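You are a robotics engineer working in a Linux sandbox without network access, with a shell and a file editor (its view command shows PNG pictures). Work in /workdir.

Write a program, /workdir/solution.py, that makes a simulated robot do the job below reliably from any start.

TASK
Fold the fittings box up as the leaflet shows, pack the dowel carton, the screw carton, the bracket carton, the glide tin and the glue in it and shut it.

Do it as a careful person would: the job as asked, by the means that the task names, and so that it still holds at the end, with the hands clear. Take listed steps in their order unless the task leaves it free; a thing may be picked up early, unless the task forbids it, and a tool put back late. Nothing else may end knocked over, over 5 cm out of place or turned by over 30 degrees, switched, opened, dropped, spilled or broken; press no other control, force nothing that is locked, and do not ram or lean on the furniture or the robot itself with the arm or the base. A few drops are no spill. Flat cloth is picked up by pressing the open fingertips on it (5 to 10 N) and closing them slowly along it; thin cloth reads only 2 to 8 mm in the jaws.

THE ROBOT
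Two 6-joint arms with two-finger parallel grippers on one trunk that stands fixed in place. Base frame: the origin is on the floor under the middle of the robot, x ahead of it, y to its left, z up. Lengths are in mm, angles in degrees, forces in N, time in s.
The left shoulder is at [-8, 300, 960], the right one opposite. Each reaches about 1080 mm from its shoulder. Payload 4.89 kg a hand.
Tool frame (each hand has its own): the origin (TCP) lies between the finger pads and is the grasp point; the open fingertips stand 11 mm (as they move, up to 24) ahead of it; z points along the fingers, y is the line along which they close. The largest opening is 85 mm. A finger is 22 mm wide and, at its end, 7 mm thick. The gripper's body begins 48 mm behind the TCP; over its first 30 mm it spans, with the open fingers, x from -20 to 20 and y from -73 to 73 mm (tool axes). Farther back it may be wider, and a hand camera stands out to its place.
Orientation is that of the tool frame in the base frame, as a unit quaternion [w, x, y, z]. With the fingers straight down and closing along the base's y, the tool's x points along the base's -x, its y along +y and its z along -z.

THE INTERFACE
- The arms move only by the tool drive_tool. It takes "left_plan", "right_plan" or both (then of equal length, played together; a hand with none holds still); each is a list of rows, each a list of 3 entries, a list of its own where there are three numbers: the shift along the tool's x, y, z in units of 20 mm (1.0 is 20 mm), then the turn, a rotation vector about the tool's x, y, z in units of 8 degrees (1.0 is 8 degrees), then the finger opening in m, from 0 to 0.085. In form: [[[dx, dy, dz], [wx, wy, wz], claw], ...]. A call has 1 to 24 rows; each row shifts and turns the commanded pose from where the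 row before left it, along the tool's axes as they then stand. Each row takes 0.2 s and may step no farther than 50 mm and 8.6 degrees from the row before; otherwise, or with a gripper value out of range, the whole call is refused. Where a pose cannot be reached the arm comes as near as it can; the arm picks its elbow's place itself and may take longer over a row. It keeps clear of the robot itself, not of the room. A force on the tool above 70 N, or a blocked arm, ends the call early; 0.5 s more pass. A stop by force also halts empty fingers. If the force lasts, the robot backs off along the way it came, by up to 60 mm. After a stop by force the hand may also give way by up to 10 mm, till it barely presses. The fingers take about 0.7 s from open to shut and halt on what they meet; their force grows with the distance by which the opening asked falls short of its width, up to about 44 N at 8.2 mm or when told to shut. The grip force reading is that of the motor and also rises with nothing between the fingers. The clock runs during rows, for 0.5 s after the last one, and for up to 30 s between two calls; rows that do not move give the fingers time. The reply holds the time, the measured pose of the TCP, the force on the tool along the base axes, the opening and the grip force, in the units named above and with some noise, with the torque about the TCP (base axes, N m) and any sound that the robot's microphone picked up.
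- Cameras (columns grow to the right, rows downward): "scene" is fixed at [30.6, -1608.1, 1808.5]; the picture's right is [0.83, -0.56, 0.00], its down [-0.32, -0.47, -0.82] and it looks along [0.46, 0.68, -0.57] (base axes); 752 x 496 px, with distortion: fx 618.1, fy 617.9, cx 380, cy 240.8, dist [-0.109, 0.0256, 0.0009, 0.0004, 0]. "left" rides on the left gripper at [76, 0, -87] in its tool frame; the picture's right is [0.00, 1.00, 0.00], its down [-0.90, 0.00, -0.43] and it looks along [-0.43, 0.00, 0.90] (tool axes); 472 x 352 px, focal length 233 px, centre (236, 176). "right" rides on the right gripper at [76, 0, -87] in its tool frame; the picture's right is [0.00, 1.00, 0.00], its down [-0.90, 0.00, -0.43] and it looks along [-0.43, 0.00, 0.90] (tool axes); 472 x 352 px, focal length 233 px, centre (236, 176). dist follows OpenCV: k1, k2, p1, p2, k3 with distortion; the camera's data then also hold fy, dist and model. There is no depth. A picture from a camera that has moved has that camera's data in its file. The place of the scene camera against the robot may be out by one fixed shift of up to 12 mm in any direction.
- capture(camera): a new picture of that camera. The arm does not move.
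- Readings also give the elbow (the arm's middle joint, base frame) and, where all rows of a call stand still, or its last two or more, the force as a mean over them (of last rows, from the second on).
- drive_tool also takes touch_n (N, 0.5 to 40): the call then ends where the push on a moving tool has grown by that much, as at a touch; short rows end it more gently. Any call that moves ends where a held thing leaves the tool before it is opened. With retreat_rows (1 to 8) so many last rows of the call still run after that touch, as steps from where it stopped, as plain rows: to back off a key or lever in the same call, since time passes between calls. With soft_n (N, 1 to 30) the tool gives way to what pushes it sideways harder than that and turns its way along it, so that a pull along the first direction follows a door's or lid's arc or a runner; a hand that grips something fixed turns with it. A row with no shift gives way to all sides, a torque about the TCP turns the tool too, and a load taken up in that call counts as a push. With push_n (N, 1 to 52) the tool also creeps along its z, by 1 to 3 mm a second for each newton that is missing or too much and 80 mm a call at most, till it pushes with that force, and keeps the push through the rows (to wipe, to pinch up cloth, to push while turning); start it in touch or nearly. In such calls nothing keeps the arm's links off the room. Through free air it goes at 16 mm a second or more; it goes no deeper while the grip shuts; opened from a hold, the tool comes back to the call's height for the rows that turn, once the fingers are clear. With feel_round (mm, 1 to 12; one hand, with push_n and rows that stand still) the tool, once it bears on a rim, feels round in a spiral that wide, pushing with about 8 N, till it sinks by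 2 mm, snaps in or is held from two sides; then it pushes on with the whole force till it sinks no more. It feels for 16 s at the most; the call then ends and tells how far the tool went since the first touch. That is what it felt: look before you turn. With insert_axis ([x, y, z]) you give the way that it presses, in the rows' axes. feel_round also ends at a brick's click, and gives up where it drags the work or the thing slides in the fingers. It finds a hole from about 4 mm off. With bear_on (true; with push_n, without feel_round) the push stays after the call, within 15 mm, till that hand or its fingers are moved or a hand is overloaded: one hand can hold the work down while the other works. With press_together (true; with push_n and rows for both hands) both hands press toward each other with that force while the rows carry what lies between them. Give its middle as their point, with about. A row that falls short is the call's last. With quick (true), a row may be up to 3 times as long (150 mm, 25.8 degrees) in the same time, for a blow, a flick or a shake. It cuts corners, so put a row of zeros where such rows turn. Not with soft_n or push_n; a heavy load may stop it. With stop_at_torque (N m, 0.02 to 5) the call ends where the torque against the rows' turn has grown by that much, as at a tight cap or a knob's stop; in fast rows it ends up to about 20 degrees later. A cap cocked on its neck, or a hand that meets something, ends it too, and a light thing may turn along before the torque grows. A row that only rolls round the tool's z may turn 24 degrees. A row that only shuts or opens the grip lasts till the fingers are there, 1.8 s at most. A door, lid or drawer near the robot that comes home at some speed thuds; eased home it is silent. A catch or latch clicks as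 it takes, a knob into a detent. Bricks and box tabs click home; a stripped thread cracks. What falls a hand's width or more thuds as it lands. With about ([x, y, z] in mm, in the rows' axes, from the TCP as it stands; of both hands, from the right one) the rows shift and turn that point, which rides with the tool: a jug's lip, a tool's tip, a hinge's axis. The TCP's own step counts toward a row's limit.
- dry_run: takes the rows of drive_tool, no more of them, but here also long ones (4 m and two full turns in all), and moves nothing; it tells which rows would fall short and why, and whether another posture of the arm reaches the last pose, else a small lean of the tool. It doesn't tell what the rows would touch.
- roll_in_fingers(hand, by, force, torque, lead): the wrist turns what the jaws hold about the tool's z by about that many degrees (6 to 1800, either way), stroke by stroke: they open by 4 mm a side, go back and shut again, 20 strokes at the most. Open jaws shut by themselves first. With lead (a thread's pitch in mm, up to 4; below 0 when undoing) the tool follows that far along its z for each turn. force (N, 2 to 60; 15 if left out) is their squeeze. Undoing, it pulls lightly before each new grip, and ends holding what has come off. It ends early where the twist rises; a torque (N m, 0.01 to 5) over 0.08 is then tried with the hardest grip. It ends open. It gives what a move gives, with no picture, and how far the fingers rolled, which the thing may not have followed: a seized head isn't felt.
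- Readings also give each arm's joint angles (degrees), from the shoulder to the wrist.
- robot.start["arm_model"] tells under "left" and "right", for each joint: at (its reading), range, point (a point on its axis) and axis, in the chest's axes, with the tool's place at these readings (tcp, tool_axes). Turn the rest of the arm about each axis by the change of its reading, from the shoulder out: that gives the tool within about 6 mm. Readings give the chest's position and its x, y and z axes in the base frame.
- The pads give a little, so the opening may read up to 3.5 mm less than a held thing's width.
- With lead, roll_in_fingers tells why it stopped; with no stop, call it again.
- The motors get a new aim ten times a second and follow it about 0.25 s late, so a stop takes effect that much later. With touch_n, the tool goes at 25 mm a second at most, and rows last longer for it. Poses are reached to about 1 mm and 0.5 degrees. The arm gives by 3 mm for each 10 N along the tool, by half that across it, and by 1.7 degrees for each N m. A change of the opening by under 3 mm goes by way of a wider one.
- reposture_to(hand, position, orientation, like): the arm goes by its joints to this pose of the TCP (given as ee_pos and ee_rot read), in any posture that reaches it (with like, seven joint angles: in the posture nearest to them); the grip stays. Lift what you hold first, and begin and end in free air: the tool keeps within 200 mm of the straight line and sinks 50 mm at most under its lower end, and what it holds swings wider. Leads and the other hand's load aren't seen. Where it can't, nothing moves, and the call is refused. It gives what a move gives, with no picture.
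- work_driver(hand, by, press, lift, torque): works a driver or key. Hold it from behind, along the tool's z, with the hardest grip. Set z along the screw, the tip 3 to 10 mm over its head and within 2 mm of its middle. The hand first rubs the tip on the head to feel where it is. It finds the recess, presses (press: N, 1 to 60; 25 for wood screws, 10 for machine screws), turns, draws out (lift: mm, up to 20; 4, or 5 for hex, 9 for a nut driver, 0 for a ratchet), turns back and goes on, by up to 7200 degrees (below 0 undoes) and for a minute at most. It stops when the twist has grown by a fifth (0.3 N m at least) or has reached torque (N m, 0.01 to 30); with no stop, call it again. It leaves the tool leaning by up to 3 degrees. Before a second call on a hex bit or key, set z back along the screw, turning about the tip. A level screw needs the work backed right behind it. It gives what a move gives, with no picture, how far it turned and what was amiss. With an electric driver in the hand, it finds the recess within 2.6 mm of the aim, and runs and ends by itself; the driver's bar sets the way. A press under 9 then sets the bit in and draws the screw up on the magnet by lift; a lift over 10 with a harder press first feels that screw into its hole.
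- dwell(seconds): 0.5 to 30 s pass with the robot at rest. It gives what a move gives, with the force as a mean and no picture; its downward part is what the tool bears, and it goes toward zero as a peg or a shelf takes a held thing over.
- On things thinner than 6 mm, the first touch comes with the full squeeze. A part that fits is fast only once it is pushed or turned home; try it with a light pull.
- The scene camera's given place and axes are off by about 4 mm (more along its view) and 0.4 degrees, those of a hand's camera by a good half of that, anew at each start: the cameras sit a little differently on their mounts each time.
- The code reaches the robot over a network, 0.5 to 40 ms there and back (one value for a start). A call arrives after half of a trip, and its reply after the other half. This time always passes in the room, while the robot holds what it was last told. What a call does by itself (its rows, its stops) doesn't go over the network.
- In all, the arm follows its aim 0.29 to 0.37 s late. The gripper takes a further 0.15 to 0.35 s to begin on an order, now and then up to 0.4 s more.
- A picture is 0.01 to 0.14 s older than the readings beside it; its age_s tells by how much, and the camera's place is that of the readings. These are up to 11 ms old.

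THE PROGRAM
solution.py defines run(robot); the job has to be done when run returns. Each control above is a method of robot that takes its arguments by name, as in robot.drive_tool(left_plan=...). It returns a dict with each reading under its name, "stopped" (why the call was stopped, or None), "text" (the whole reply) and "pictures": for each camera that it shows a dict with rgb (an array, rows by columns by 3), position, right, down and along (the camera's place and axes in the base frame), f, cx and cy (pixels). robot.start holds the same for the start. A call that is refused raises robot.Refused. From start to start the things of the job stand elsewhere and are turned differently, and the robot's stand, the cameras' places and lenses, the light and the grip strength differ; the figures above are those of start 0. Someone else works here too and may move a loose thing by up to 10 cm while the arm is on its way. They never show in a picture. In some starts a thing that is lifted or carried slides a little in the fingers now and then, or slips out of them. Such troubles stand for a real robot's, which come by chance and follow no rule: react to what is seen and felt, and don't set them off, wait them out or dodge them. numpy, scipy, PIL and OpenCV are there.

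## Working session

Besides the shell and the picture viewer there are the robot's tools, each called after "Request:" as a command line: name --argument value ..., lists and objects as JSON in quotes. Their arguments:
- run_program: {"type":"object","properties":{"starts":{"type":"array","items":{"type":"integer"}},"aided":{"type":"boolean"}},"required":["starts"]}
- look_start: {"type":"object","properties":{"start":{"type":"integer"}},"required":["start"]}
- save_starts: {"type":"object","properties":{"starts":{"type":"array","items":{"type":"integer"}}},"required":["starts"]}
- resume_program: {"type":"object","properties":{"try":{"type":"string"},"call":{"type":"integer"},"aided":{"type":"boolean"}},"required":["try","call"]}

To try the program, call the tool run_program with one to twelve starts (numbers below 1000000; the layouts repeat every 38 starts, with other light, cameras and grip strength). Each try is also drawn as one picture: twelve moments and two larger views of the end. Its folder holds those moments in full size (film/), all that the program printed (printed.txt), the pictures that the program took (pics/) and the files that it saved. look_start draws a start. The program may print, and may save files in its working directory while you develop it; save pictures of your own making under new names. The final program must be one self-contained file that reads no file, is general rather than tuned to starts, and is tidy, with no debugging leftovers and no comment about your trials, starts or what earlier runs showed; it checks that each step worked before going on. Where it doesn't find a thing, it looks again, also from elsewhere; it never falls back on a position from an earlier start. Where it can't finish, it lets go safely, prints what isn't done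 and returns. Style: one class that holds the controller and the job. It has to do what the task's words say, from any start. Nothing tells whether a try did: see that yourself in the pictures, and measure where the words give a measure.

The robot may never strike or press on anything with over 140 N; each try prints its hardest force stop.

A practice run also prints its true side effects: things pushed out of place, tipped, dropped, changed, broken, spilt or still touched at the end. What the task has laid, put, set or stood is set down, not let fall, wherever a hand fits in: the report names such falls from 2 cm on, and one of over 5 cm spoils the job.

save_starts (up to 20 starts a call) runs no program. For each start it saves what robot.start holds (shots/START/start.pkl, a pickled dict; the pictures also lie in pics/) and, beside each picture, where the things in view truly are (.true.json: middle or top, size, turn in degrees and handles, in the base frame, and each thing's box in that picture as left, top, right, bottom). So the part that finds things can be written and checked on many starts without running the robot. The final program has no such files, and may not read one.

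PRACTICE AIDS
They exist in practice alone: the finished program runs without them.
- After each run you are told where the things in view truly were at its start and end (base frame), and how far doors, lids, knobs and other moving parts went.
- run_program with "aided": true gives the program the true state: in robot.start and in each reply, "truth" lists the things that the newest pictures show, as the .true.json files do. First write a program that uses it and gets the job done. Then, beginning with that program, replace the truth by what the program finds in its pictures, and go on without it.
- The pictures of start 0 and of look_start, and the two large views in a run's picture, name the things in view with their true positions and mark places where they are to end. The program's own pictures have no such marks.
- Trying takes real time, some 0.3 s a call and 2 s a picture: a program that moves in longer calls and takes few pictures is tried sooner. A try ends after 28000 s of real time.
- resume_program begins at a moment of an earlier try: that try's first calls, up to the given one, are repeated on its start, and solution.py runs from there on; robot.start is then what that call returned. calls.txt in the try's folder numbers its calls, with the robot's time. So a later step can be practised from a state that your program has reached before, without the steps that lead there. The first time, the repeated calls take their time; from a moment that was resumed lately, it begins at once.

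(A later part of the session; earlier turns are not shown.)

View /workdir/v/a.png

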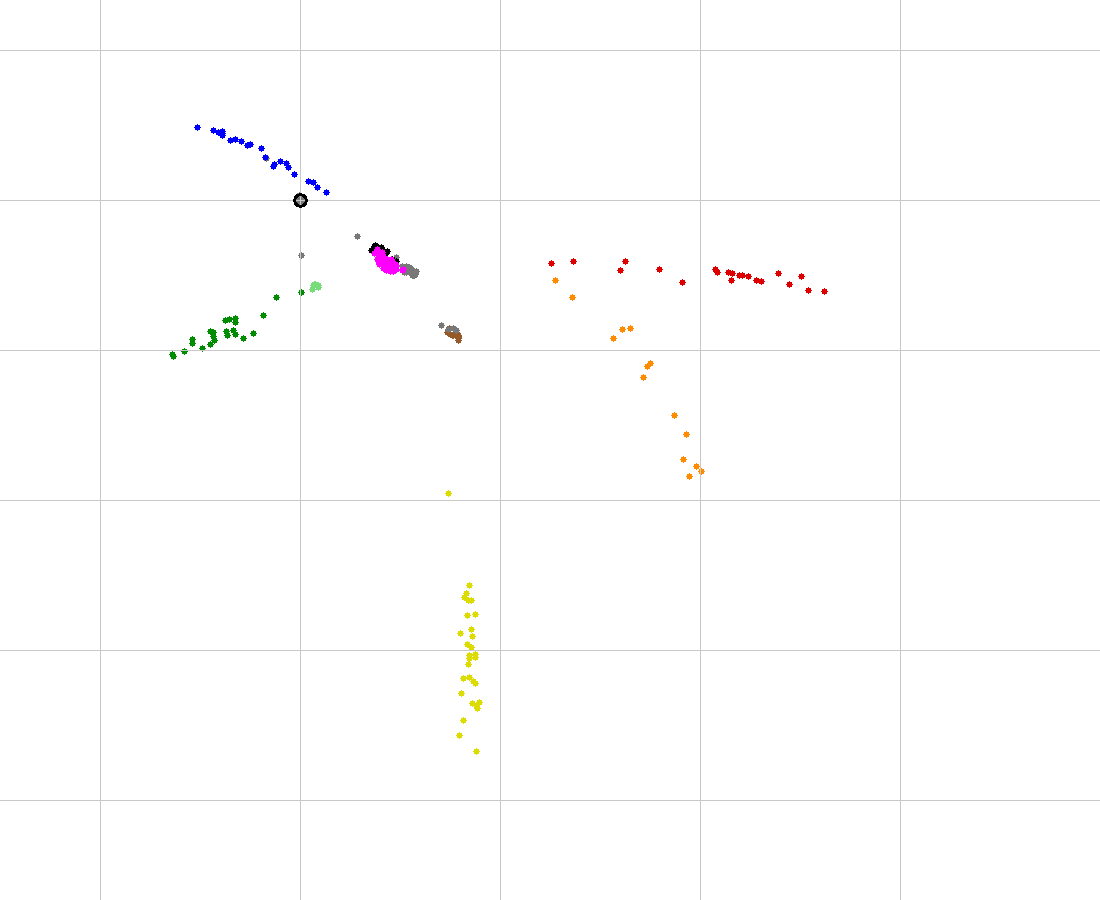

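```bash
cd /workdir; cut -c1-215 runs/023_start10/printed.txt | grep -v "^STOP\|^box" | sed 's/ e\[[^]]*\]//g' | head -48; echo; cut -c1-215 runs/024_start10/printed.txt | sed 's/ e\[[^]]*\]//g'; cut -c1-215 runs/025_start10/printed.txt | sed 's/ e\[[^]]*\]//g' | head -9
```

```text
null [-12.5   4.5   0. ] [-4.4  2.6 44.7]
156s hold: L tip[  0.4 -54.5   4.2] F[ 4.3 -2.7 44.7] R tip[-168.8   61.2  130.7] F[ 0.1 -0.4 -0.4] | 761 -155 -179 t0 
165s pressed 3.5: R tip[-162.3  -19.9    0.5] F[-10.7  -2.7   0.1] | 761 -155 -179 t0 Ls=1
168s lifted: R tip[-155.4  -19.8   25.3] F[-11.   -1.5   0.7] | 761 -155 -179 t0 Ls=31
172s pressed 3.2: R tip[-160.4   25.6    2.7] F[-8.1 -1.1  0.8] | 761 -155 -179 t0 Ls=14
176s swept 142 [-100.7   25.     0. ]: R tip[-82.4  25.6  30.8] F[-5.6  1.1  1.8] | 761 -155 -179 t0 Ls=137 Lfe=-4 Lbe=-4
185s dwelt: R tip[-82.1  25.7  30.6] F[-5.5  0.8  2.2] | 761 -155 -179 t0 Ls=137 Lfe=-5 Lbe=-5
188s off: R tip[-149.    60.7  100. ] F[ 0.8  0.1 -0.4] | 761 -155 -179 t0 Ls=81 Lfe=-1 Lbe=-1
197s pressed 3.5: R tip[162.2 -18.9  -0.1] F[11.6 -0.4  0.3] | 761 -155 -179 t0 Ls=81 Lfe=-1 Lbe=-1
199s lifted: R tip[156.1 -19.1  23.9] F[12.6  1.8  1.5] | 761 -155 -179 t0 Rs=28 Ls=81 Lfe=-1 Lbe=-1
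204s pressed 3.7: R tip[160.3  25.8   1.7] F[ 6.7 -0.   0.3] | 762 -155 -179 t0 Rs=8 Ls=81 Lfe=-1 Lbe=-1
208s swept 142 [100.5  25.    0. ]: R tip[82.1 24.4 28.8] F[ 5.4 -1.4  4.9] | 762 -155 -179 t0 Rs=138 Ls=81 Rfe=-6 Lfe=-1 Rbe=-6 Lbe=-1
217s dwelt: R tip[81.8 24.5 28.6] F[ 5.7 -1.5  4.2] | 762 -155 -178 t0 Rs=138 Ls=81 Rfe=-8 Lfe=-1 Rbe=-8 Lbe=-1
219s off: R tip[149.9  59.5  99.2] F[ 1.3  0.2 -0.6] | 762 -155 -178 t0 Rs=82 Ls=81 Rfe=-1 Lfe=-1 Rbe=-1 Lbe=-1
225s ear 1 1: R tip[70.6 66.1 21.9] F[-1.1  0.5  0. ] | 762 -155 -178 t0 Rs=80 Ls=81 Rfe=-1 Lfe=-1 Rbe=142 Lbe=-1
228s off: R tip[ 70.3 109.8  74.4] F[ 1.1 -0.4  0.2] | 762 -155 -178 t0 Rs=77 Ls=81 Rfe=-1 Lfe=-1 Rbe=74 Lbe=-1
234s ear -1 1: R tip[-70.6  66.3  22. ] F[ 0.2  0.8 -0.4] | 762 -155 -178 t0 Rs=77 Ls=80 Rfe=-1 Lfe=-1 Rbe=74 Lbe=142
237s off: R tip[-70.9 108.9  75.4] F[-0.6 -0.5 -0.2] | 762 -155 -178 t0 Rs=77 Ls=76 Rfe=-1 Lfe=-1 Rbe=74 Lbe=73
SHORT ["left joints allow a turn about the tool's z of: [110.0, -230.0]"]
null [-8.  -0.2  0. ] [-1.4  0.6 23.3]
255s hold: L tip[ -60.6 -200.1  131. ] F[-0.1  0.3 -0.4] R tip[-0.6 35.8  6.3] F[ 1.4 -0.6 23.3] | 762 -155 -178 t0 Rs=77 Ls=76 Rfe=-1 Lfe=-1 Rbe=74 Lbe=73
262s ear -1 -1: L tip[-74.  -65.5  24.5] F[ 0.4 -0.2  1.5] | 762 -155 -178 t0 Rs=77 Ls=77 Rfe=-1 Lfe=143 Rbe=74 Lbe=73
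265s off: L tip[ -74.3 -109.5   76.1] F[ 0.4 -0.  -0.2] | 762 -155 -178 t0 Rs=77 Ls=75 Rfe=-1 Lfe=76 Rbe=74 Lbe=73
271s ear 1 -1: L tip[ 70.6 -64.7  24.2] F[-0.3 -0.1 -0.4] | 762 -155 -178 t0 Rs=80 Ls=75 Rfe=143 Lfe=76 Rbe=74 Lbe=73
274s off: L tip[  71.1 -107.6   74.5] F[ 0.1  1.1 -0.3] | 762 -155 -178 t0 Rs=76 Ls=75 Rfe=74 Lfe=76 Rbe=74 Lbe=73
null [-8.2  0.   0. ] [ 0.5  2.1 46.2]
283s table: L tip[  -0.7 -172.4    4. ] F[0.3 0.4 1.3] | 762 -155 -178 t0 Rs=76 Ls=75 Rfe=74 Lfe=76 Rbe=74 Lbe=73
284s edge [  -0.8 -195.8    0.5]: L tip[  -0.8 -166.1    4.1] F[ 1.  -0.8  1.4] | 762 -155 -178 t0 Rs=76 Ls=75 Rfe=74 Lfe=76 Rbe=74 Lbe=73
285s pressed: L tip[  -0.9 -165.2    3.9] F[ 1.6 -9.3 -0.3] | 762 -155 -178 t0 Rs=76 Ls=75 Rfe=74 Lfe=76 Rbe=74 Lbe=73
289s lifted: L tip[  -0.8 -143.7   46.4] F[-2.  -8.7  5.6] | 762 -155 -178 t0 Rs=76 Ls=75 Rfe=74 Lfe=76 Rbe=74 Lbe=73 wt=38 iw=16
291s down: L tip[  -0.3 -171.2    6.5] F[-0.  -0.2 -0.2] | 762 -155 -178 t0 Rs=76 Ls=75 Rfe=74 Lfe=76 Rbe=74 Lbe=73 fw=0 wt=14 iw=2
293s swept: L tip[  -0.4 -140.3   37.1] F[-0.1 -7.   1.8] | 762 -155 -178 t0 Rs=76 Ls=75 Rfe=74 Lfe=76 Rbe=74 Lbe=73 fw=1 wt=42 iw=15
295s grip: L tip[   0.6 -154.9   36.1] F[-0.3  4.4  0.3] | 762 -155 -178 t0 Rs=76 Ls=75 Rfe=74 Lfe=76 Rbe=74 Lbe=73 fw=11 wt=39 iw=14
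2.7
299s up: L tip[  0.9 -86.6  84.8] F[  2.   -4.3 -10. ] | 762 -155 -178 t1 Rs=75 Ls=74 Rfe=89 Lfe=89 Rbe=74 Lbe=73 fw=89 wt=10 iw=-2 bw=2
302s off: L tip[   0.1 -124.4  114.4] F[-0.1 -0.3 -0.2] | 762 -155 -178 t0 Rs=75 Ls=74 Rfe=74 Lfe=76 Rbe=74 Lbe=73 fw=44 wt=19 iw=4
306s side: L tip[-130.3  -68.7  109.8] F[ 1.3 -0.3 -1. ] | 762 -155 -178 t0 Rs=75 Ls=81 Rfe=74 Lfe=77 Rbe=73 Lbe=73 fw=42 wt=19 iw=4
311s side: L tip[129.8 -69.4 108.9] F[ 0.1 -0.  -0.6] | 762 -155 -178 t0 Rs=82 Ls=81 Rfe=77 Lfe=77 Rbe=73 Lbe=73 fw=41 wt=19 iw=3
316s (-140, 36, 40, 42)42.4: L tip[   0.7 -124.1   49.4] F[ 0.4 -2.1  1.8] | 762 -155 -178 t0 Rs=77 Ls=77 Rfe=85 Lfe=85 Rbe=73 Lbe=73 fw=74 wt=21 iw=4
317s (-120, 36, 40, 42)42.4: L tip[   0.4 -102.6   50.2] F[ 0.3 -2.   0.8] | 762 -155 -178 t0 Rs=77 Ls=77 Rfe=95 Lfe=95 Rbe=73 Lbe=73 fw=92 wt=22 iw=4
318s (-105, 36, 40, 42)43.9: L tip[ -0.6 -88.2  52.2] F[ 2.4 -3.4  3.5] | 762 -155 -178 t0 Rs=77 Ls=77 Rfe=108 Lfe=106 Rbe=73 Lbe=73 fw=94 wt=30 iw=5
320s (-94, 36, 40, 42)45.0: L tip[ -0.6 -77.5  52.2] F[-0.1 -2.3  3.6] | 762 -155 -178 t0 Rs=77 Ls=76 Rfe=108 Lfe=106 Rbe=73 Lbe=73 fw=94 wt=31 iw=6
321s (-94, 36, 30, 42)45.6: L tip[ -0.6 -75.7  50.1] F[ 1.4 -2.4  5.9] | 762 -155 -178 t0 Rs=77 Ls=76 Rfe=108 Lfe=106 Rbe=73 Lbe=73 fw=94 wt=37 iw=9
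323s (-94, 36, 20, 42)46.9: L tip[ -0.5 -73.7  46.4] F[-1.2 -1.2  5. ] | 762 -155 -178 t0 Rs=77 Ls=76 Rfe=104 Lfe=103 Rbe=73 Lbe=73 fw=93 wt=38 iw=10
325s (-94, 36, 10, 42)45.3: L tip[ -0.3 -73.7  42.5] F[ 0.2 -4.2  4.7] | 762 -155 -178 t0 Rs=77 Ls=76 Rfe=110 Lfe=108 Rbe=73 Lbe=73 fw=94 wt=40 iw=11
327s (-94, 34, 0, 40)44.0: L tip[ -0.4 -74.5  39.8] F[-0.7 -5.2  9.6] | 762 -155 -178 t0 Rs=77 Ls=77 Rfe=109 Lfe=108 Rbe=73 Lbe=73 fw=94 wt=46 iw=16
328s (-94, 24, 0, 36)44.5: L tip[ -0.9 -74.3  37.9] F[ 3.1 -1.8 23.7] | 762 -156 -178 t0 Rs=77 Ls=77 Rfe=109 Lfe=109 Rbe=73 Lbe=73 fw=94 wt=47 iw=17
329s (-94, 18, 0, 28)46.8: L tip[ -0.9 -77.3  31.3] F[ 4.1 -0.6 20.3] | 762 -156 -178 t0 Rs=79 Ls=79 Rfe=103 Lfe=103 Rbe=73 Lbe=73 fw=88 wt=54 iw=24

box [ 762.4 -155.2  740. ] 181.58 9
317s (-140, 64, 30, 0)0.0: L tip[   0.3 -139.2   65. ] F[ 0.2 -1.   0.4] | 762 -155 -178 t0 Rs=79 Rfe=79 Lfe=79 Rbe=73 Lbe=73 fw=53 wt=19 iw=3
319s (-100, 66, 20, 0)0.0: L tip[   0.  -101.    67.4] F[-0.7 -1.4  2. ] | 762 -155 -178 t0 Rs=77 Rfe=87 Lfe=87 Rbe=73 Lbe=73 fw=81 wt=23 iw=4
321s (-80, 70, 10, 0)0.0: L tip[  0.  -80.9  72.2] F[-1.  -1.8  0.2] | 762 -155 -178 t0 Rs=77 Rfe=97 Lfe=97 Rbe=73 Lbe=73 fw=92 wt=28 iw=6
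323s (-58, 72, 0, 0)0.0: L tip[ -0.8 -58.5  74.6] F[-0.4 -3.3  2.2] | 762 -155 -178 t0 Rs=77 Rfe=110 Lfe=110 Rbe=73 Lbe=73 fw=94 wt=42 iw=12
324s (-58, 59, 0, 0)0.0: L tip[ -0.4 -55.1  64.9] F[0.9 1.5 7.2] | 762 -155 -178 t0 Rs=79 Rfe=111 Lfe=111 Rbe=73 Lbe=73 fw=94 wt=54 iw=16
326s (-100, 59, 0, 42)42.6: L tip[ -0.6 -78.1  64.6] F[ 0.6 -0.5  5.6] | 762 -155 -178 t0 Rs=80 Rfe=110 Lfe=110 Rbe=73 Lbe=73 fw=93 wt=55 iw=15
327s (-98, 48, 0, 42)43.5: L tip[ -0.5 -73.9  56.6] F[ 0.9  2.3 13.4] | 762 -155 -178 t0 Rs=82 Rfe=112 Lfe=112 Rbe=73 Lbe=73 fw=92 wt=59 iw=23
329s (-94, 40, 0, 40)41.2: L tip[ -0.5 -71.9  50. ] F[ 1.6  0.3 15.6] | 762 -155 -178 t0 Rs=87 Rfe=108 Lfe=109 Rbe=73 Lbe=73 fw=91 wt=68 iw=26
STOP stopped in row 4 (left hand): the held thing left the tool; the commanded p
332s (-94, 30, 0, 38)38.7: L tip[ -0.  -74.1  29.8] F[-1.3  0.   4. ] | 762 -155 -178 t0 Rs=89 Rfe=90 Lfe=91 Rbe=73 Lbe=73 fw=89 wt=86 iw=42
334s (-94, 22, 0, 34)34.0: L tip[  0.3 -76.8  21.3] F[-1.3  2.   3. ] | 762 -155 -178 t0 Rs=90 Rfe=90 Lfe=90 Rbe=73 Lbe=73 fw=89 wt=96 iw=43
335s (-94, 18, 0, 28)29.0: L tip[  0.7 -78.7  17.7] F[-0.2  2.   3.2] | 762 -155 -178 t0 Rs=90 Rfe=90 Lfe=90 Rbe=73 Lbe=73 fw=89 wt=97 iw=52
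336s (-94, 18, 0, 20)22.0: L tip[  0.8 -82.4  17. ] F[-1.8  3.1  1.7] | 762 -155 -178 t0 Rs=90 Rfe=90 Lfe=90 Rbe=73 Lbe=73 fw=89 wt=96 iw=63
338s (-94, 18, 0, 14)18.8: L tip[  0.6 -83.7  17.2] F[0.5 4.7 1.1] | 762 -155 -178 t0 Rs=90 Rfe=90 Lfe=90 Rbe=73 Lbe=73 fw=89 wt=86 iw=78
339s (-92, 18, 0, 6)14.2: L tip[  0.6 -86.1  18.1] F[-0.8  6.5  3.1] | 762 -155 -178 t0 Rs=88 Rfe=90 Lfe=90 Rbe=73 Lbe=73 fw=89 wt=74 iw=98
341s off: L tip[  0.2 -77.9  98.3] F[0.6 0.3 0.6] | 762 -155 -178 t0 Rs=82 Ls=81 Lfe=81 Rbe=73 Lbe=73 fw=52 wt=54 iw=49
box [ 762.3 -155.4  740. ] 181.46 10
338s (-94, 8, 0, 24)24.8 g2: L tip[ -0.1 -81.5   9.6] F[1.  3.4 4.9] | 762 -155 -178 t0 Rs=90 Ls=90 Rbe=73 Lbe=73 fw=89 wt=96 iw=63
340s (-93, 6, 0, 16)19.3 g16: L tip[  0.1 -83.9  10. ] F[0.  1.9 8.4] | 762 -155 -178 t0 Rs=89 Ls=89 Rbe=73 Lbe=73 fw=89 wt=81 iw=86
STOP stopped in row 4 (left hand): the held thing left the tool; the commanded p
343s (-92, 6, 0, 10)10.5 g1: L tip[  0.1 -87.9   5.1] F[-0.6 -1.7 -1. ] | 762 -155 -178 t0 Rs=89 Ls=89 Rbe=73 Lbe=73 fw=90 wt=80 iw=99
345s (-90, 6, 0, 5)8.9 g19: L tip[ -0.  -88.3   5.6] F[-0.7 -3.   0.2] | 762 -155 -178 t0 Rs=89 Ls=89 Rbe=73 Lbe=73 fw=90 wt=81 iw=100 heard: click, click
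346s (-88, 6, 0, 0)8.9 g36: L tip[ -0.1 -88.3   5.6] F[-1.2 -2.3  0.4] | 762 -155 -178 t0 Rs=89 Ls=89 Rbe=73 Lbe=73 fw=90 wt=81 iw=100
348s (-92, 6, 0, 0)8.9 g36: L tip[  0.  -88.4   5.6] F[-5.   8.4 -0.1] | 762 -155 -178 t0 Rs=89 Ls=89 Rbe=73 Lbe=73 fw=90 wt=81 iw=100
349s (-88, 6, 0, 0)8.9 g36: L tip[  0.1 -88.5   5.6] F[-4.3  1.5 -0.4] | 762 -155 -178 t0 Rs=89 Ls=89 Rbe=73 Lbe=73 fw=90 wt=81 iw=100
```

```bash
cd /workdir; ls; cat base.py; cat dev.py
```

```text
__pycache__
base.py
dev.py
geo.py
kin.py
pics
runs
shots
solution.py
start0
v
import numpy as np, cv2
from scipy.spatial.transform import Rotation as Rot
np.set_printoptions(precision=1,suppress=True,linewidth=200)
def unit(v):
    v=np.asarray(v,float); return v/np.linalg.norm(v)
def frame(z,y):
    z=unit(z); y=np.asarray(y,float); y=unit(y-z*(y@z)); return np.column_stack([np.cross(y,z),y,z])
def rot(axis,deg): return Rot.from_rotvec(unit(axis)*np.radians(deg)).as_matrix()
def sin(d): return np.sin(np.radians(d))
def cos(d): return np.cos(np.radians(d))
def tip(w): return 11+np.sqrt(57.5**2-(w/2-5.7)**2)-44
H=('left','right')
SH={'right side':'Rs','left side':'Ls','right front ear':'Rfe','left front ear':'Lfe','right back ear':'Rbe','left back ear':'Lbe','front wall':'fw','wall top':'wt','inner wall':'iw','back wall':'bw','lid':'lid','lid flap':'flap','right lid wing':'Rw','left lid wing':'Lw'}
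class Base:
    def __init__(s,robot):
        s.robot=robot; s.r=robot.start
        s.cmd={h:s.pose(h) for h in H}
        s.claw={h:min(85,s.r[h+'_grip_width']) for h in H}
    def pose(s,h):
        q=s.r[h+'_ee_rot']
        return np.array(s.r[h+'_ee_pos'],float),Rot.from_quat([q[1],q[2],q[3],q[0]]).as_matrix()
    def F(s,h): return np.array(s.r[h+'_wrist_force'])
    def rows(s,h,way,step=40,turn=8):
        p,R=s.cmd[h]; out=[]; s.trace=[]
        for w in way:
            p1=np.asarray(w[0],float); R1=w[1] if len(w)>1 and w[1] is not None else R
            if len(w)>2 and w[2] is not None: s.claw[h]=w[2]
            rv=Rot.from_matrix(R.T@R1).as_rotvec()
            n=int(max(1,np.ceil(np.linalg.norm(p1-p)/step),np.ceil(np.degrees(np.linalg.norm(rv))/turn)))
            d=(p1-p)/n
            for i in range(n):
                out.append([(R.T@d/20).tolist(),(np.degrees(rv)/n/8).tolist(),s.claw[h]/1000])
                R=R@Rot.from_rotvec(rv/n).as_matrix(); s.trace.append((p+d*(i+1),R,s.claw[h]))
            p=p1
        s.cmd[h]=(p,R)
        return out
    def path(s,h,way,step=40,turn=8,**kw):
        rows=s.rows(h,way,step,turn); end=s.cmd[h]
        for i in range(0,len(rows),24):
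            s.r=s.robot.drive_tool(**{h+'_plan':rows[i:i+24]},**kw)
            if not s.r['stopped'] and np.linalg.norm(s.F(h))<8 and 'push_n' not in kw and i+24>=len(rows) and np.linalg.norm(s.pose(h)[0]-end[0])>7:
                print('SHORT',[l for l in s.r['text'].split('\n') if not l.startswith(('left_','right_','time','chest'))]); s.cmd[h]=s.pose(h)
            if s.r['stopped']:
                if 'as much as was asked' not in s.r['stopped']: print('STOP',s.r['stopped'][:75])
                s.cmd[h]=s.pose(h)
                if 'held thing left' in s.r['stopped'] and not getattr(s,'carry',False):
                    k=int(s.r['stopped'].split('row ')[1].split()[0])+i-1
                    return s.path(h,s.trace[k:],step,turn,**kw)
                break
        return s.r
    def go(s,h,p,R=None,c=None,**kw): return s.path(h,[(p,R,c)],**kw)
    def by(s,h,d,**kw): return s.go(h,s.cmd[h][0]+d,**kw)
    def snap(s,c):
        r=s.robot.capture(camera=c); s.r={**s.r,**r}; return r['pictures'][c]
    def look(s,h,eye,target,right):
        a=unit(np.array(target,float)-eye); y=np.array(right,float); y=unit(y-a*(a@y)); d=np.cross(a,y)
        C=np.column_stack([y,d,a]); T=np.column_stack([[0,1,0],[-.903,0,-.4296],[-.4296,0,.903]])
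        R=Rot.from_matrix(C@T.T).as_matrix()
        s.go(h,np.array(eye)-R@[76,0,-87],R)
        return s.snap(h)
    def T(s): return {t['name']:t for t in s.r.get('truth',[])}
    def truebox(s):
        b=s.T()['fittings box']; s.O=np.array([*b['centre'][:2],740.]); s.B=rot([0,0,1],b['yaw'])
    def W(s,*p): return s.O+s.B@np.array(p,float)
    def D(s,*d): return s.B@np.array(d,float)
    def log(s,tag,h=None):
        t=s.T(); b=t.get('fittings box')
        a=' '.join(f"{v}={t['fittings box '+k]['now']:.0f}" for k,v in SH.items() if 'fittings box '+k in t and abs(t['fittings box '+k]['now'])>.4)
        x=''
        for k in ([h] if h else H):
            p,R=s.pose(k); x+=f" {k[0].upper()} tip{s.B.T@(p+R[:,2]*tip(s.r[k+'_grip_width'])-s.O)} F{s.B.T@s.F(k)} e{s.B.T@(p-s.cmd[k][0])}"
        snd=[l.strip() for l in s.r.get('text','').split('\n') if 'ound' in l or 'click' in l or 'heard' in l]
        print(f"{s.r['time']:.0f}s {tag}:{x} |{b and ' %.0f %.0f %.0f t%.0f'%(*b['centre'][:2],b['yaw'],b['tilt'])} {a}",*snd)
    def fine(s,h,p,R=None,c=None,tol=.4,**kw):
        R=s.cmd[h][1] if R is None else R
        s.go(h,p,R,c,**kw)
        for i in range(3):
            if s.r['stopped'] or np.linalg.norm(s.pose(h)[0]-p)<tol: break
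            s.cmd[h]=s.pose(h); s.go(h,p,R)
    def feel(s,h,way,**kw):
        return s.path(h,list(way)+[(way[-1][0],)]*3,**kw)
    def hold(s,h,p,R,n=45):
        p=p-R[:,2]*24
        s.go(h,p+[0,0,100],R,0); s.fine(h,p+[0,0,12]); s.go(h,p+[0,0,-5],touch_n=4)
        s.path(h,[(s.cmd[h][0],)]*4,push_n=n,bear_on=True,insert_axis=(R.T@[0,0,-1]).tolist())
from base import *
# name: parent, pivot(x,y), axis, centre
PAN={'Rs':(None,(101.5,0),(0,-1),(126.7,0)),'Ls':(None,(-101.5,0),(0,1),(-126.7,0)),
 'Rfe':('Rs',(127.2,-88.1),(-1,0),None),'Lfe':('Ls',(-127.2,-88.1),(-1,0),None),'Rbe':('Rs',(127.2,88.2),(1,0),None),'Lbe':('Ls',(-127.2,88.2),(1,0),None),
 'fw':(None,(0,-91.5),(-1,0),None),'wt':('fw',(0,-141.5),(-1,0),None),'iw':('wt',(0,-148.3),(-1,0),None),
 'bw':(None,(0,91.5),(1,0),None),'lid':('bw',(0,141.5),(1,0),None),'flap':('lid',(0,314.5),(1,0),None),
 'Rw':('lid',(97.2,228),(0,-1),None),'Lw':('lid',(-97.2,228),(0,1),None)}
def panel(n,ang):
    if n is None: return np.eye(3),np.zeros(3)
    par,pv,ax,_=PAN[n]; R,t=panel(par,ang); pv=np.array([*pv,1.5]); Ri=rot([*ax,0],ang.get(n,0))
    return R@Ri,t+R@(pv-Ri@pv)
ITEMS=['dowel carton','screw carton','bracket carton','glide tin','glue']
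BASE={'left':np.array([60,420.]),'right':np.array([60,-420.])}
UP=np.array([0,0,1.])
class Dev(Base):
    def truebox(s):
        t=s.T(); ang={v:t['fittings box '+k]['now'] for k,v in SH.items() if 'fittings box '+k in t}
        A=[[0,0]];Bw=[t['fittings box']['centre'][:2]]
        for k,v in SH.items():
            if v in ang:
                par=PAN[v][0]; ok=True
                while par: ok&=(par in ang or getattr(s,'flat',False)); par=PAN[par][0]
                if not ok: continue
                R,tt=panel(PAN[v][0],ang); A.append((R@[*PAN[v][1],1.5]+tt)[:2]); Bw.append(t['fittings box '+k]['pivot'][:2])
        A=np.array(A)@[1,1j]; Bw=np.array(Bw)@[1,1j]
        yaw=np.angle(((Bw-Bw.mean())*np.conj(A-A.mean())).sum()) if len(A)>3 else np.radians(t['fittings box']['yaw'])
        o=Bw.mean()-A.mean()*np.exp(1j*yaw)
        s.O=np.array([o.real,o.imag,740.]); s.B=rot([0,0,1],np.degrees(yaw)); s.yaw=np.degrees(yaw)%360
        print('box',s.O,round(s.yaw,2),len(A))
    def grasp_frame(s,h,p,dirs):
        u=p[:2]-BASE[h]; d=np.linalg.norm(u); u=np.r_[u/d,0]
        a=max([np.array([cos(y+k),sin(y+k),0]) for y in dirs for k in (0,180)],key=lambda a:a@u)
        t=np.clip((d-880)/3.6/max(a@u,.5),0,45)
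        return frame(a*sin(t)-UP*cos(t),np.cross(UP,a)),np.degrees(np.arctan2(a[1],a[0])),t
    def move_item(s,it,to,yaw=None,z=0):
        h='right'; p=np.array(it['centre'],float); n=it['name']
        dirs=[it['yaw']]+([it['yaw']+90] if 'carton' in n else [it['yaw']+k for k in range(20,180,20)] if 'tin' in n else [])
        R,a,t=s.grasp_frame(h,p,dirs)
        w=it['size'][1] if abs(cos(a-it['yaw']))>.7 else it['size'][0]
        if n=='glue': p=p-12*np.array([cos(it['yaw']),sin(it['yaw']),0])*0
        g=np.array([p[0],p[1],740+4+11*sin(t)])-R[:,2]*tip(w)+UP*0+np.r_[R[:2,2],0]*10
        s.path(h,[(np.r_[s.cmd[h][0][:2],850],),(g+UP*60,R,min(85,w+24)),(g,)],step=45)
        s.go(h,g,c=0); print(n,w,s.r['right_grip_width'],round(t))
        u=np.array(to)-BASE[h]; a2=np.degrees(np.arctan2(u[1],u[0])) if yaw is None else yaw
        Q=rot(UP,a2-a); g2=np.r_[to,p[2]+z]+Q@(g-p)
        s.path(h,[(g+UP*(40+z),)],step=20); s.r=s.robot.dwell(seconds=2); print(' weight',s.F(h))
        s.path(h,[(g2+UP*40,Q@R),(g2+UP*10,),(g2+UP*4,),(g2+UP*1,)],step=45)
        s.path(h,[(g2+UP*1,None,min(85,w+20)),(g2+UP*60,)],step=30)
    # box-frame helpers
    def P(s,h,t,R,c=0):
        Rw=s.B@R; return (s.W(*t)-Rw[:,2]*tip(c),Rw,c)
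    def tipb(s,h):
        p,R=s.pose(h); return s.B.T@(p+R[:,2]*tip(s.r[h+'_grip_width'])-s.O)
    def Fb(s,h): return s.B.T@s.F(h)
    def run(s,h,pts,R,c=0,**kw): return s.path(h,[s.P(h,t,R,c) for t in pts],**kw)
    def rise(s,h,z=110):
        p=s.cmd[h][0].copy(); p[2]=max(p[2],764+z); s.go(h,p); s.cmd[h]=s.pose(h)
    def holdb(s,h,x,y,R,n=45):
        low=11*abs(R[2,0])+7.5*abs(R[2,1])
        s.rise(h); s.run(h,[(x,y,110)],R); s.fine(h,*s.P(h,(x,y,9+low),R)); s.by(h,-UP*12,touch_n=3); s.press(h,n)
    def press(s,h,n):
        s.path(h,[(s.cmd[h][0],)]*5,push_n=n,bear_on=True,insert_axis=(s.cmd[h][1].T@-UP).tolist())
        f=s.F(h)*[1,1,0]
        if np.linalg.norm(f)>4:
            s.path(h,[(s.cmd[h][0]+f/3.2,)]*4,push_n=n,bear_on=True,insert_axis=(s.cmd[h][1].T@-UP).tolist()); print('null',f,s.F(h))
    def edge(s,h,o,n=13):
        s.by(h,s.B@-o*14,touch_n=4); t=s.tipb(h); more=0
        for k in range(4):
            f=s.Fb(h)@o
            if f>n-3: break
            d=min(3.5,(n-f)/3.6); more+=d; s.by(h,s.B@-o*d)
        s.log(f'pressed {more:.1f}',h)
        return t,more
    def raise_(s,h,p0,o,L,R,a1,half=11,shift=(0,0,0)):
        p0=np.array(p0,float); o=np.array(o,float)
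        s.fine(h,*s.P(h,p0+o*(L+half+5)+UP*5,R)); s.by(h,-UP*9,touch_n=2); s.by(h,UP*.2)
        t,more=s.edge(h,o); L1=(t-p0)@o-half; z=t[2]
        s.run(h,[p0+o*(half+(L1-more)*cos(a))+UP*(z+(L1-more)*sin(a)) for a in np.arange(4,33,4)],R,step=6); s.log('lifted',h)
        p0=p0+shift
        s.run(h,[p0-shift+o*(L1+half+5)+UP*14,p0+o*(L1+half+5)+UP*(z+2)],R,step=15)
        t,more=s.edge(h,o,9); p0=p0+o*((t-p0)@o-half-L*cos(7)); pts=[]
        for a in np.r_[np.arange(14,a1,8),a1]:
            if a<=90: r=L*cos(a)+1.5*sin(a)-more*max(0,1-a/90); zz=max(t[2],min(t[2]+L*(sin(a)-sin(7)),z+L*sin(a)-5-4*a/90))
            else: r=(L-9)*cos(a)+1.5*sin(a); zz=z+1.5+(L-9)*sin(a)-1.5*cos(a)
            pts.append(p0+o*(r+half)+UP*zz)
        s.run(h,pts+[pts[-1]]*2,R,step=9); s.log(f'swept {a1} {p0}',h)
        return pts
    def lift(s,h,p0,o,L,R,top=28,half=11,n=13):
        p0=np.array(p0,float); o=np.array(o,float)
        s.fine(h,*s.P(h,p0+o*(L+half+5)+UP*5,R)); s.by(h,-UP*9,touch_n=2); s.by(h,UP*.2)
        s.by(h,s.B@-o*12,touch_n=5); s.log('edge',h)
        t=s.tipb(h); L1=(t-p0)@o-half; z=t[2]; more=0
        for k in range(4):
            f=s.Fb(h)@o
            if f>n-3: break
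            d=min(2.5,(n-f)/5); more+=d; s.by(h,s.B@-o*d)
        s.log(f'pressed {more:.1f}',h)
        s.run(h,[p0+o*(half+(L1-more)*cos(a))+UP*(z+(L1-more)*sin(a)) for a in np.arange(0,top+1,4)],R,step=5); s.log('lifted',h)
        s.run(h,[p0+o*(L1+half+6)+UP*(L*sin(top)*.6),p0+o*(L1+half+6)+UP*2],R,step=10)
        return L1
    def sweep(s,h,p0,o,L,R,a0,a1,half=11):
        p0=np.array(p0,float); o=np.array(o,float); pts=[]
        for a in np.r_[np.arange(a0,a1,7),a1]:
            if a<=90: r=L*cos(a)+1.5*sin(a)-1; z=max(1.5,L*sin(a)-9)
            else: r=(L-9)*cos(a)+1.5*sin(a); z=1.5+(L-9)*sin(a)-1.5*cos(a)
            pts.append(p0+o*(r+half)+UP*z)
        s.run(h,pts+[pts[-1]]*2,R,step=9); s.log(f'swept {a1}',h)
        return pts
    def ear(s,h,sx,sy,R,side=68,a1=155,r=38,a0=-20,dwell=0):
        u=np.array([cos(side)*sx,0,sin(side)]); n=np.array([-sin(side)*sx,0,cos(side)]); e=np.array([0,sy,0.])
        pv=np.array([101.5*sx,88.2*sy,1.5])+u*26; pts=[]
        for a in np.r_[np.arange(a0,a1,12),a1]:
            d=e*cos(a)+n*sin(a); m=e*sin(a)-n*cos(a); mh=unit(m*[1,1,0])
            q=pv+d*r+mh*(1.5+11*abs(mh@R[:,0])+7.5*abs(mh@R[:,1])); q[2]=20+max(0,d[2]*r); pts.append(q)
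        s.run(h,[np.r_[pts[0][:2],75],pts[0]],R)
        s.run(h,pts+[pts[-1]]*(2+5*dwell),R,step=10); s.snap(h); s.log(f"ear {sx} {sy}",h)
        back=pts[::-1][1:7]
        s.run(h,back+[np.r_[back[-1][:2],75]],R,step=15); s.log('off',h)
def lean(d,t,x):
    """tool pointing down and t degrees toward d, tool x as near x as it can be"""
    z=np.array(d,float)*sin(t)-UP*cos(t); return frame(z,np.cross(z,x))
def sheet(run,names=None,out='/workdir/v/a.png',cols=3,gain=1.5,last=None,scale=1):
    import glob
    f=sorted(glob.glob(f'/workdir/runs/{run}*/pics/*.png'))
    f=[x for x in f if names is None or any(n in x.split('/')[-1] for n in names)]
    if last: f=f[-last:]
    im=[]
    for x in f:
        a=cv2.resize(cv2.imread(x),(int(472*scale),int(352*scale))); a=np.clip(a*gain,0,255).astype(np.uint8); cv2.putText(a,x.split('/')[-1][:-4],(5,15),0,.5,(0,255,255)); im.append(a)
    im+=[im[0]*0]*(-len(im)%cols)
    cv2.imwrite(out,np.vstack([np.hstack(im[i:i+cols]) for i in range(0,len(im),cols)]))
def pt(n,p,**a):
    R,t=panel(n,a); return R@np.array(p,float)+t
X=np.array([1.,0,0])
class Close(Dev):
    def check(b,h):
        e=np.linalg.norm(b.pose(h)[0]-b.cmd[h][0])
        if e>9 or np.linalg.norm(b.F(h))>25: b.log('ABORT'); print(b.r['text'][-600:]); raise SystemExit
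    def both(b,a,c,**kw):
        l=b.rows('left',a,40,8); r=b.rows('right',c,40,8); n=max(len(l),len(r))
        l+=[[[0,0,0],[0,0,0],l[-1][2]]]*(n-len(l)); r+=[[[0,0,0],[0,0,0],r[-1][2]]]*(n-len(r))
        b.r=b.robot.drive_tool(left_plan=l,right_plan=r,**kw)
        if b.r['stopped']: print(b.r['stopped'])
        b.check('left'); b.check('right')
        b.snap('scene'); b.snap('left')
    def V(b,bw,lid,x2,s=135,n=0,tilt=20,w=85):
        t=max(140,bw+lid); es=np.array([0,cos(t),sin(t)]); en=np.array([0,-sin(t),cos(t)])
        z=en*cos(tilt)+X*sin(tilt); R=frame(z,np.cross(z,-es)); y=-X*cos(tilt)+en*sin(tilt)
        f1=pt('lid',(x2+w*cos(tilt),141.5+s,n),bw=bw,lid=lid)
        return b.P('right',f1+y*w/2,R,w)
    def N(b,bw,lid,x,s=130,tilt=25):
        t=max(135,bw+lid); es=np.array([0,cos(t),sin(t)]); en=np.array([0,-sin(t),cos(t)])
        z=en*cos(tilt)-X*sin(tilt); R=frame(z,np.cross(z,-es))
        return b.P('left',pt('lid',(x+7.5*cos(tilt),141.5+s,30),bw=bw,lid=lid),R,0)
    def safe(b,h,way,**kw):
        b.path(h,way,**kw); b.cmd[h]=(np.array(way[-1][0]),b.cmd[h][1]); b.check(h)
```

```bash
cd /workdir; cat geo.py; cat kin.py; ls runs | tail -30; ls v | tail -30
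```

```text
import numpy as np, cv2, pickle, json
from scipy.spatial.transform import Rotation as Rot
def load(i): return pickle.load(open(f'/workdir/shots/{i}/start.pkl','rb'))
def truth(i):
    al={}
    for c in ['scene','left','right']:
        for x in json.load(open(f'/workdir/shots/{i}/pics/000_{c}.true.json'))['things']: al[x['name']]=x
    return al
def cam(path):
    d=json.load(open(path+'.json')); d={k:(np.array(v) if isinstance(v,list) else v) for k,v in d.items()}
    d['rgb']=cv2.imread(path+'.png')[:,:,::-1].copy(); return d
def project(p,P):
    P=np.asarray(P,float); d=P-p['position']
    z=d@p['along']; x=d@p['right']/z; y=d@p['down']/z
    if 'dist' in p:
        k1,k2,p1,p2,k3=p['dist']; r=x*x+y*y; g=1+k1*r+k2*r*r+k3*r**3
        x,y=x*g+2*p1*x*y+p2*(r+2*x*x), y*g+p1*(r+2*y*y)+2*p2*x*y
    return np.stack([p['cx']+p['f']*x,p['cy']+p.get('fy',p['f'])*y],-1)
def ray(p,uv):
    uv=np.asarray(uv,float).reshape(-1,1,2)
    K=np.array([[p['f'],0,p['cx']],[0,p.get('fy',p['f']),p['cy']],[0,0,1]])
    n=cv2.undistortPoints(uv,K,np.array(p.get('dist',np.zeros(5)),float)).reshape(-1,2)
    return n[:,:1]*p['right']+n[:,1:]*p['down']+p['along']
def onz(p,uv,z):
    r=ray(p,uv); return p['position']+r*((z-p['position'][2])/r[:,2:])
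def warp(p,o,ex,ey,w,h):
    u,v=np.meshgrid(np.arange(w),np.arange(h))
    P=np.asarray(o)+u[...,None]*np.asarray(ex)+v[...,None]*np.asarray(ey)
    m=project(p,P).astype(np.float32)
    return cv2.remap(p['rgb'],m[...,0],m[...,1],cv2.INTER_CUBIC)
import numpy as np
from scipy.spatial.transform import Rotation as Rot
from base import frame,rot,unit
from geo import load
M=load(0)['arm_model']
IDX=[0,1,3,4,5,6]
def rod(a,t):
    K=np.array([[0,-a[2],a[1]],[a[2],0,-a[0]],[-a[1],a[0],0]]); return np.eye(3)+np.sin(t)*K+(1-np.cos(t))*K@K
def fk(h,q):
    m=M[h]; R=np.eye(3); t=np.array([0,0,960.]); pts=[];ax=[]
    for j,i in enumerate(IDX):
        p=np.array(m['point'][i]); a=np.array(m['axis'][i]); a=a/np.linalg.norm(a)
        pts.append(R@p+t); ax.append(R@a)
        Ri=rod(a,np.radians(q[j]-m['at'][i])); t=t+R@(p-Ri@p); R=R@Ri
    return R@np.array(m['tcp'])+t,R@np.array(m['tool_axes']).T,np.array(pts),np.array(ax)
def ik(h,p,R,q=None):
    m=M[h]; lim=np.array(m['range'])[IDX]
    q=np.array(m['at'])[IDX] if q is None else np.array(q,float)
    for it in range(100):
        p0,R0,pts,ax=fk(h,q)
        e=np.r_[p-p0,200*Rot.from_matrix(R@R0.T).as_rotvec()]
        if np.linalg.norm(e)<.05: break
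        J=np.vstack([np.cross(ax,p0-pts).T,200*ax.T])
        d=np.degrees(J.T@np.linalg.solve(J@J.T+25*np.eye(6),e)); d*=min(1,15/np.abs(d).max())
        q=np.clip(q+d,lim[:,0],lim[:,1])
    return q,np.linalg.norm(e)
if __name__=='__main__':
    for h,b in (('left',(60,420)),('right',(60,-420))):
        print(h,np.round(fk(h,[0,90,2,90,90,0])[2]).tolist())
        for tilt in (0,10,20,30,40,50):
            for r in range(850,1100,5):
                a=np.radians(-40 if h=='left' else 20); u=np.array([np.cos(a),np.sin(a),0]); v=np.array([-u[1],u[0],0])
                q,e=ik(h,np.r_[b,765]+r*u,frame(u*np.sin(np.radians(tilt))-[0,0,np.cos(np.radians(tilt))],v))
                if e>.5 or q[2]<15: break
            print(tilt,r,q.round())
019_start10
020_start10
021_start10
022_start10
023_start10
024_start10
025_start10
026_start10
027_start10
028_start10
029_start10
030_start10
031_start10
032_start10
033_start10
034_start10
035_start10
036_start10
037_start10
038_start10
039_start10
040_start10
041_start10
042_start10
043_start0
043_start2
043_start25
043_start29
043_start34
043_start7
a.png
b.png
sc0.png
sc12.png
sc18.png
sc24.png
sc30.png
sc6.png
top.png
```

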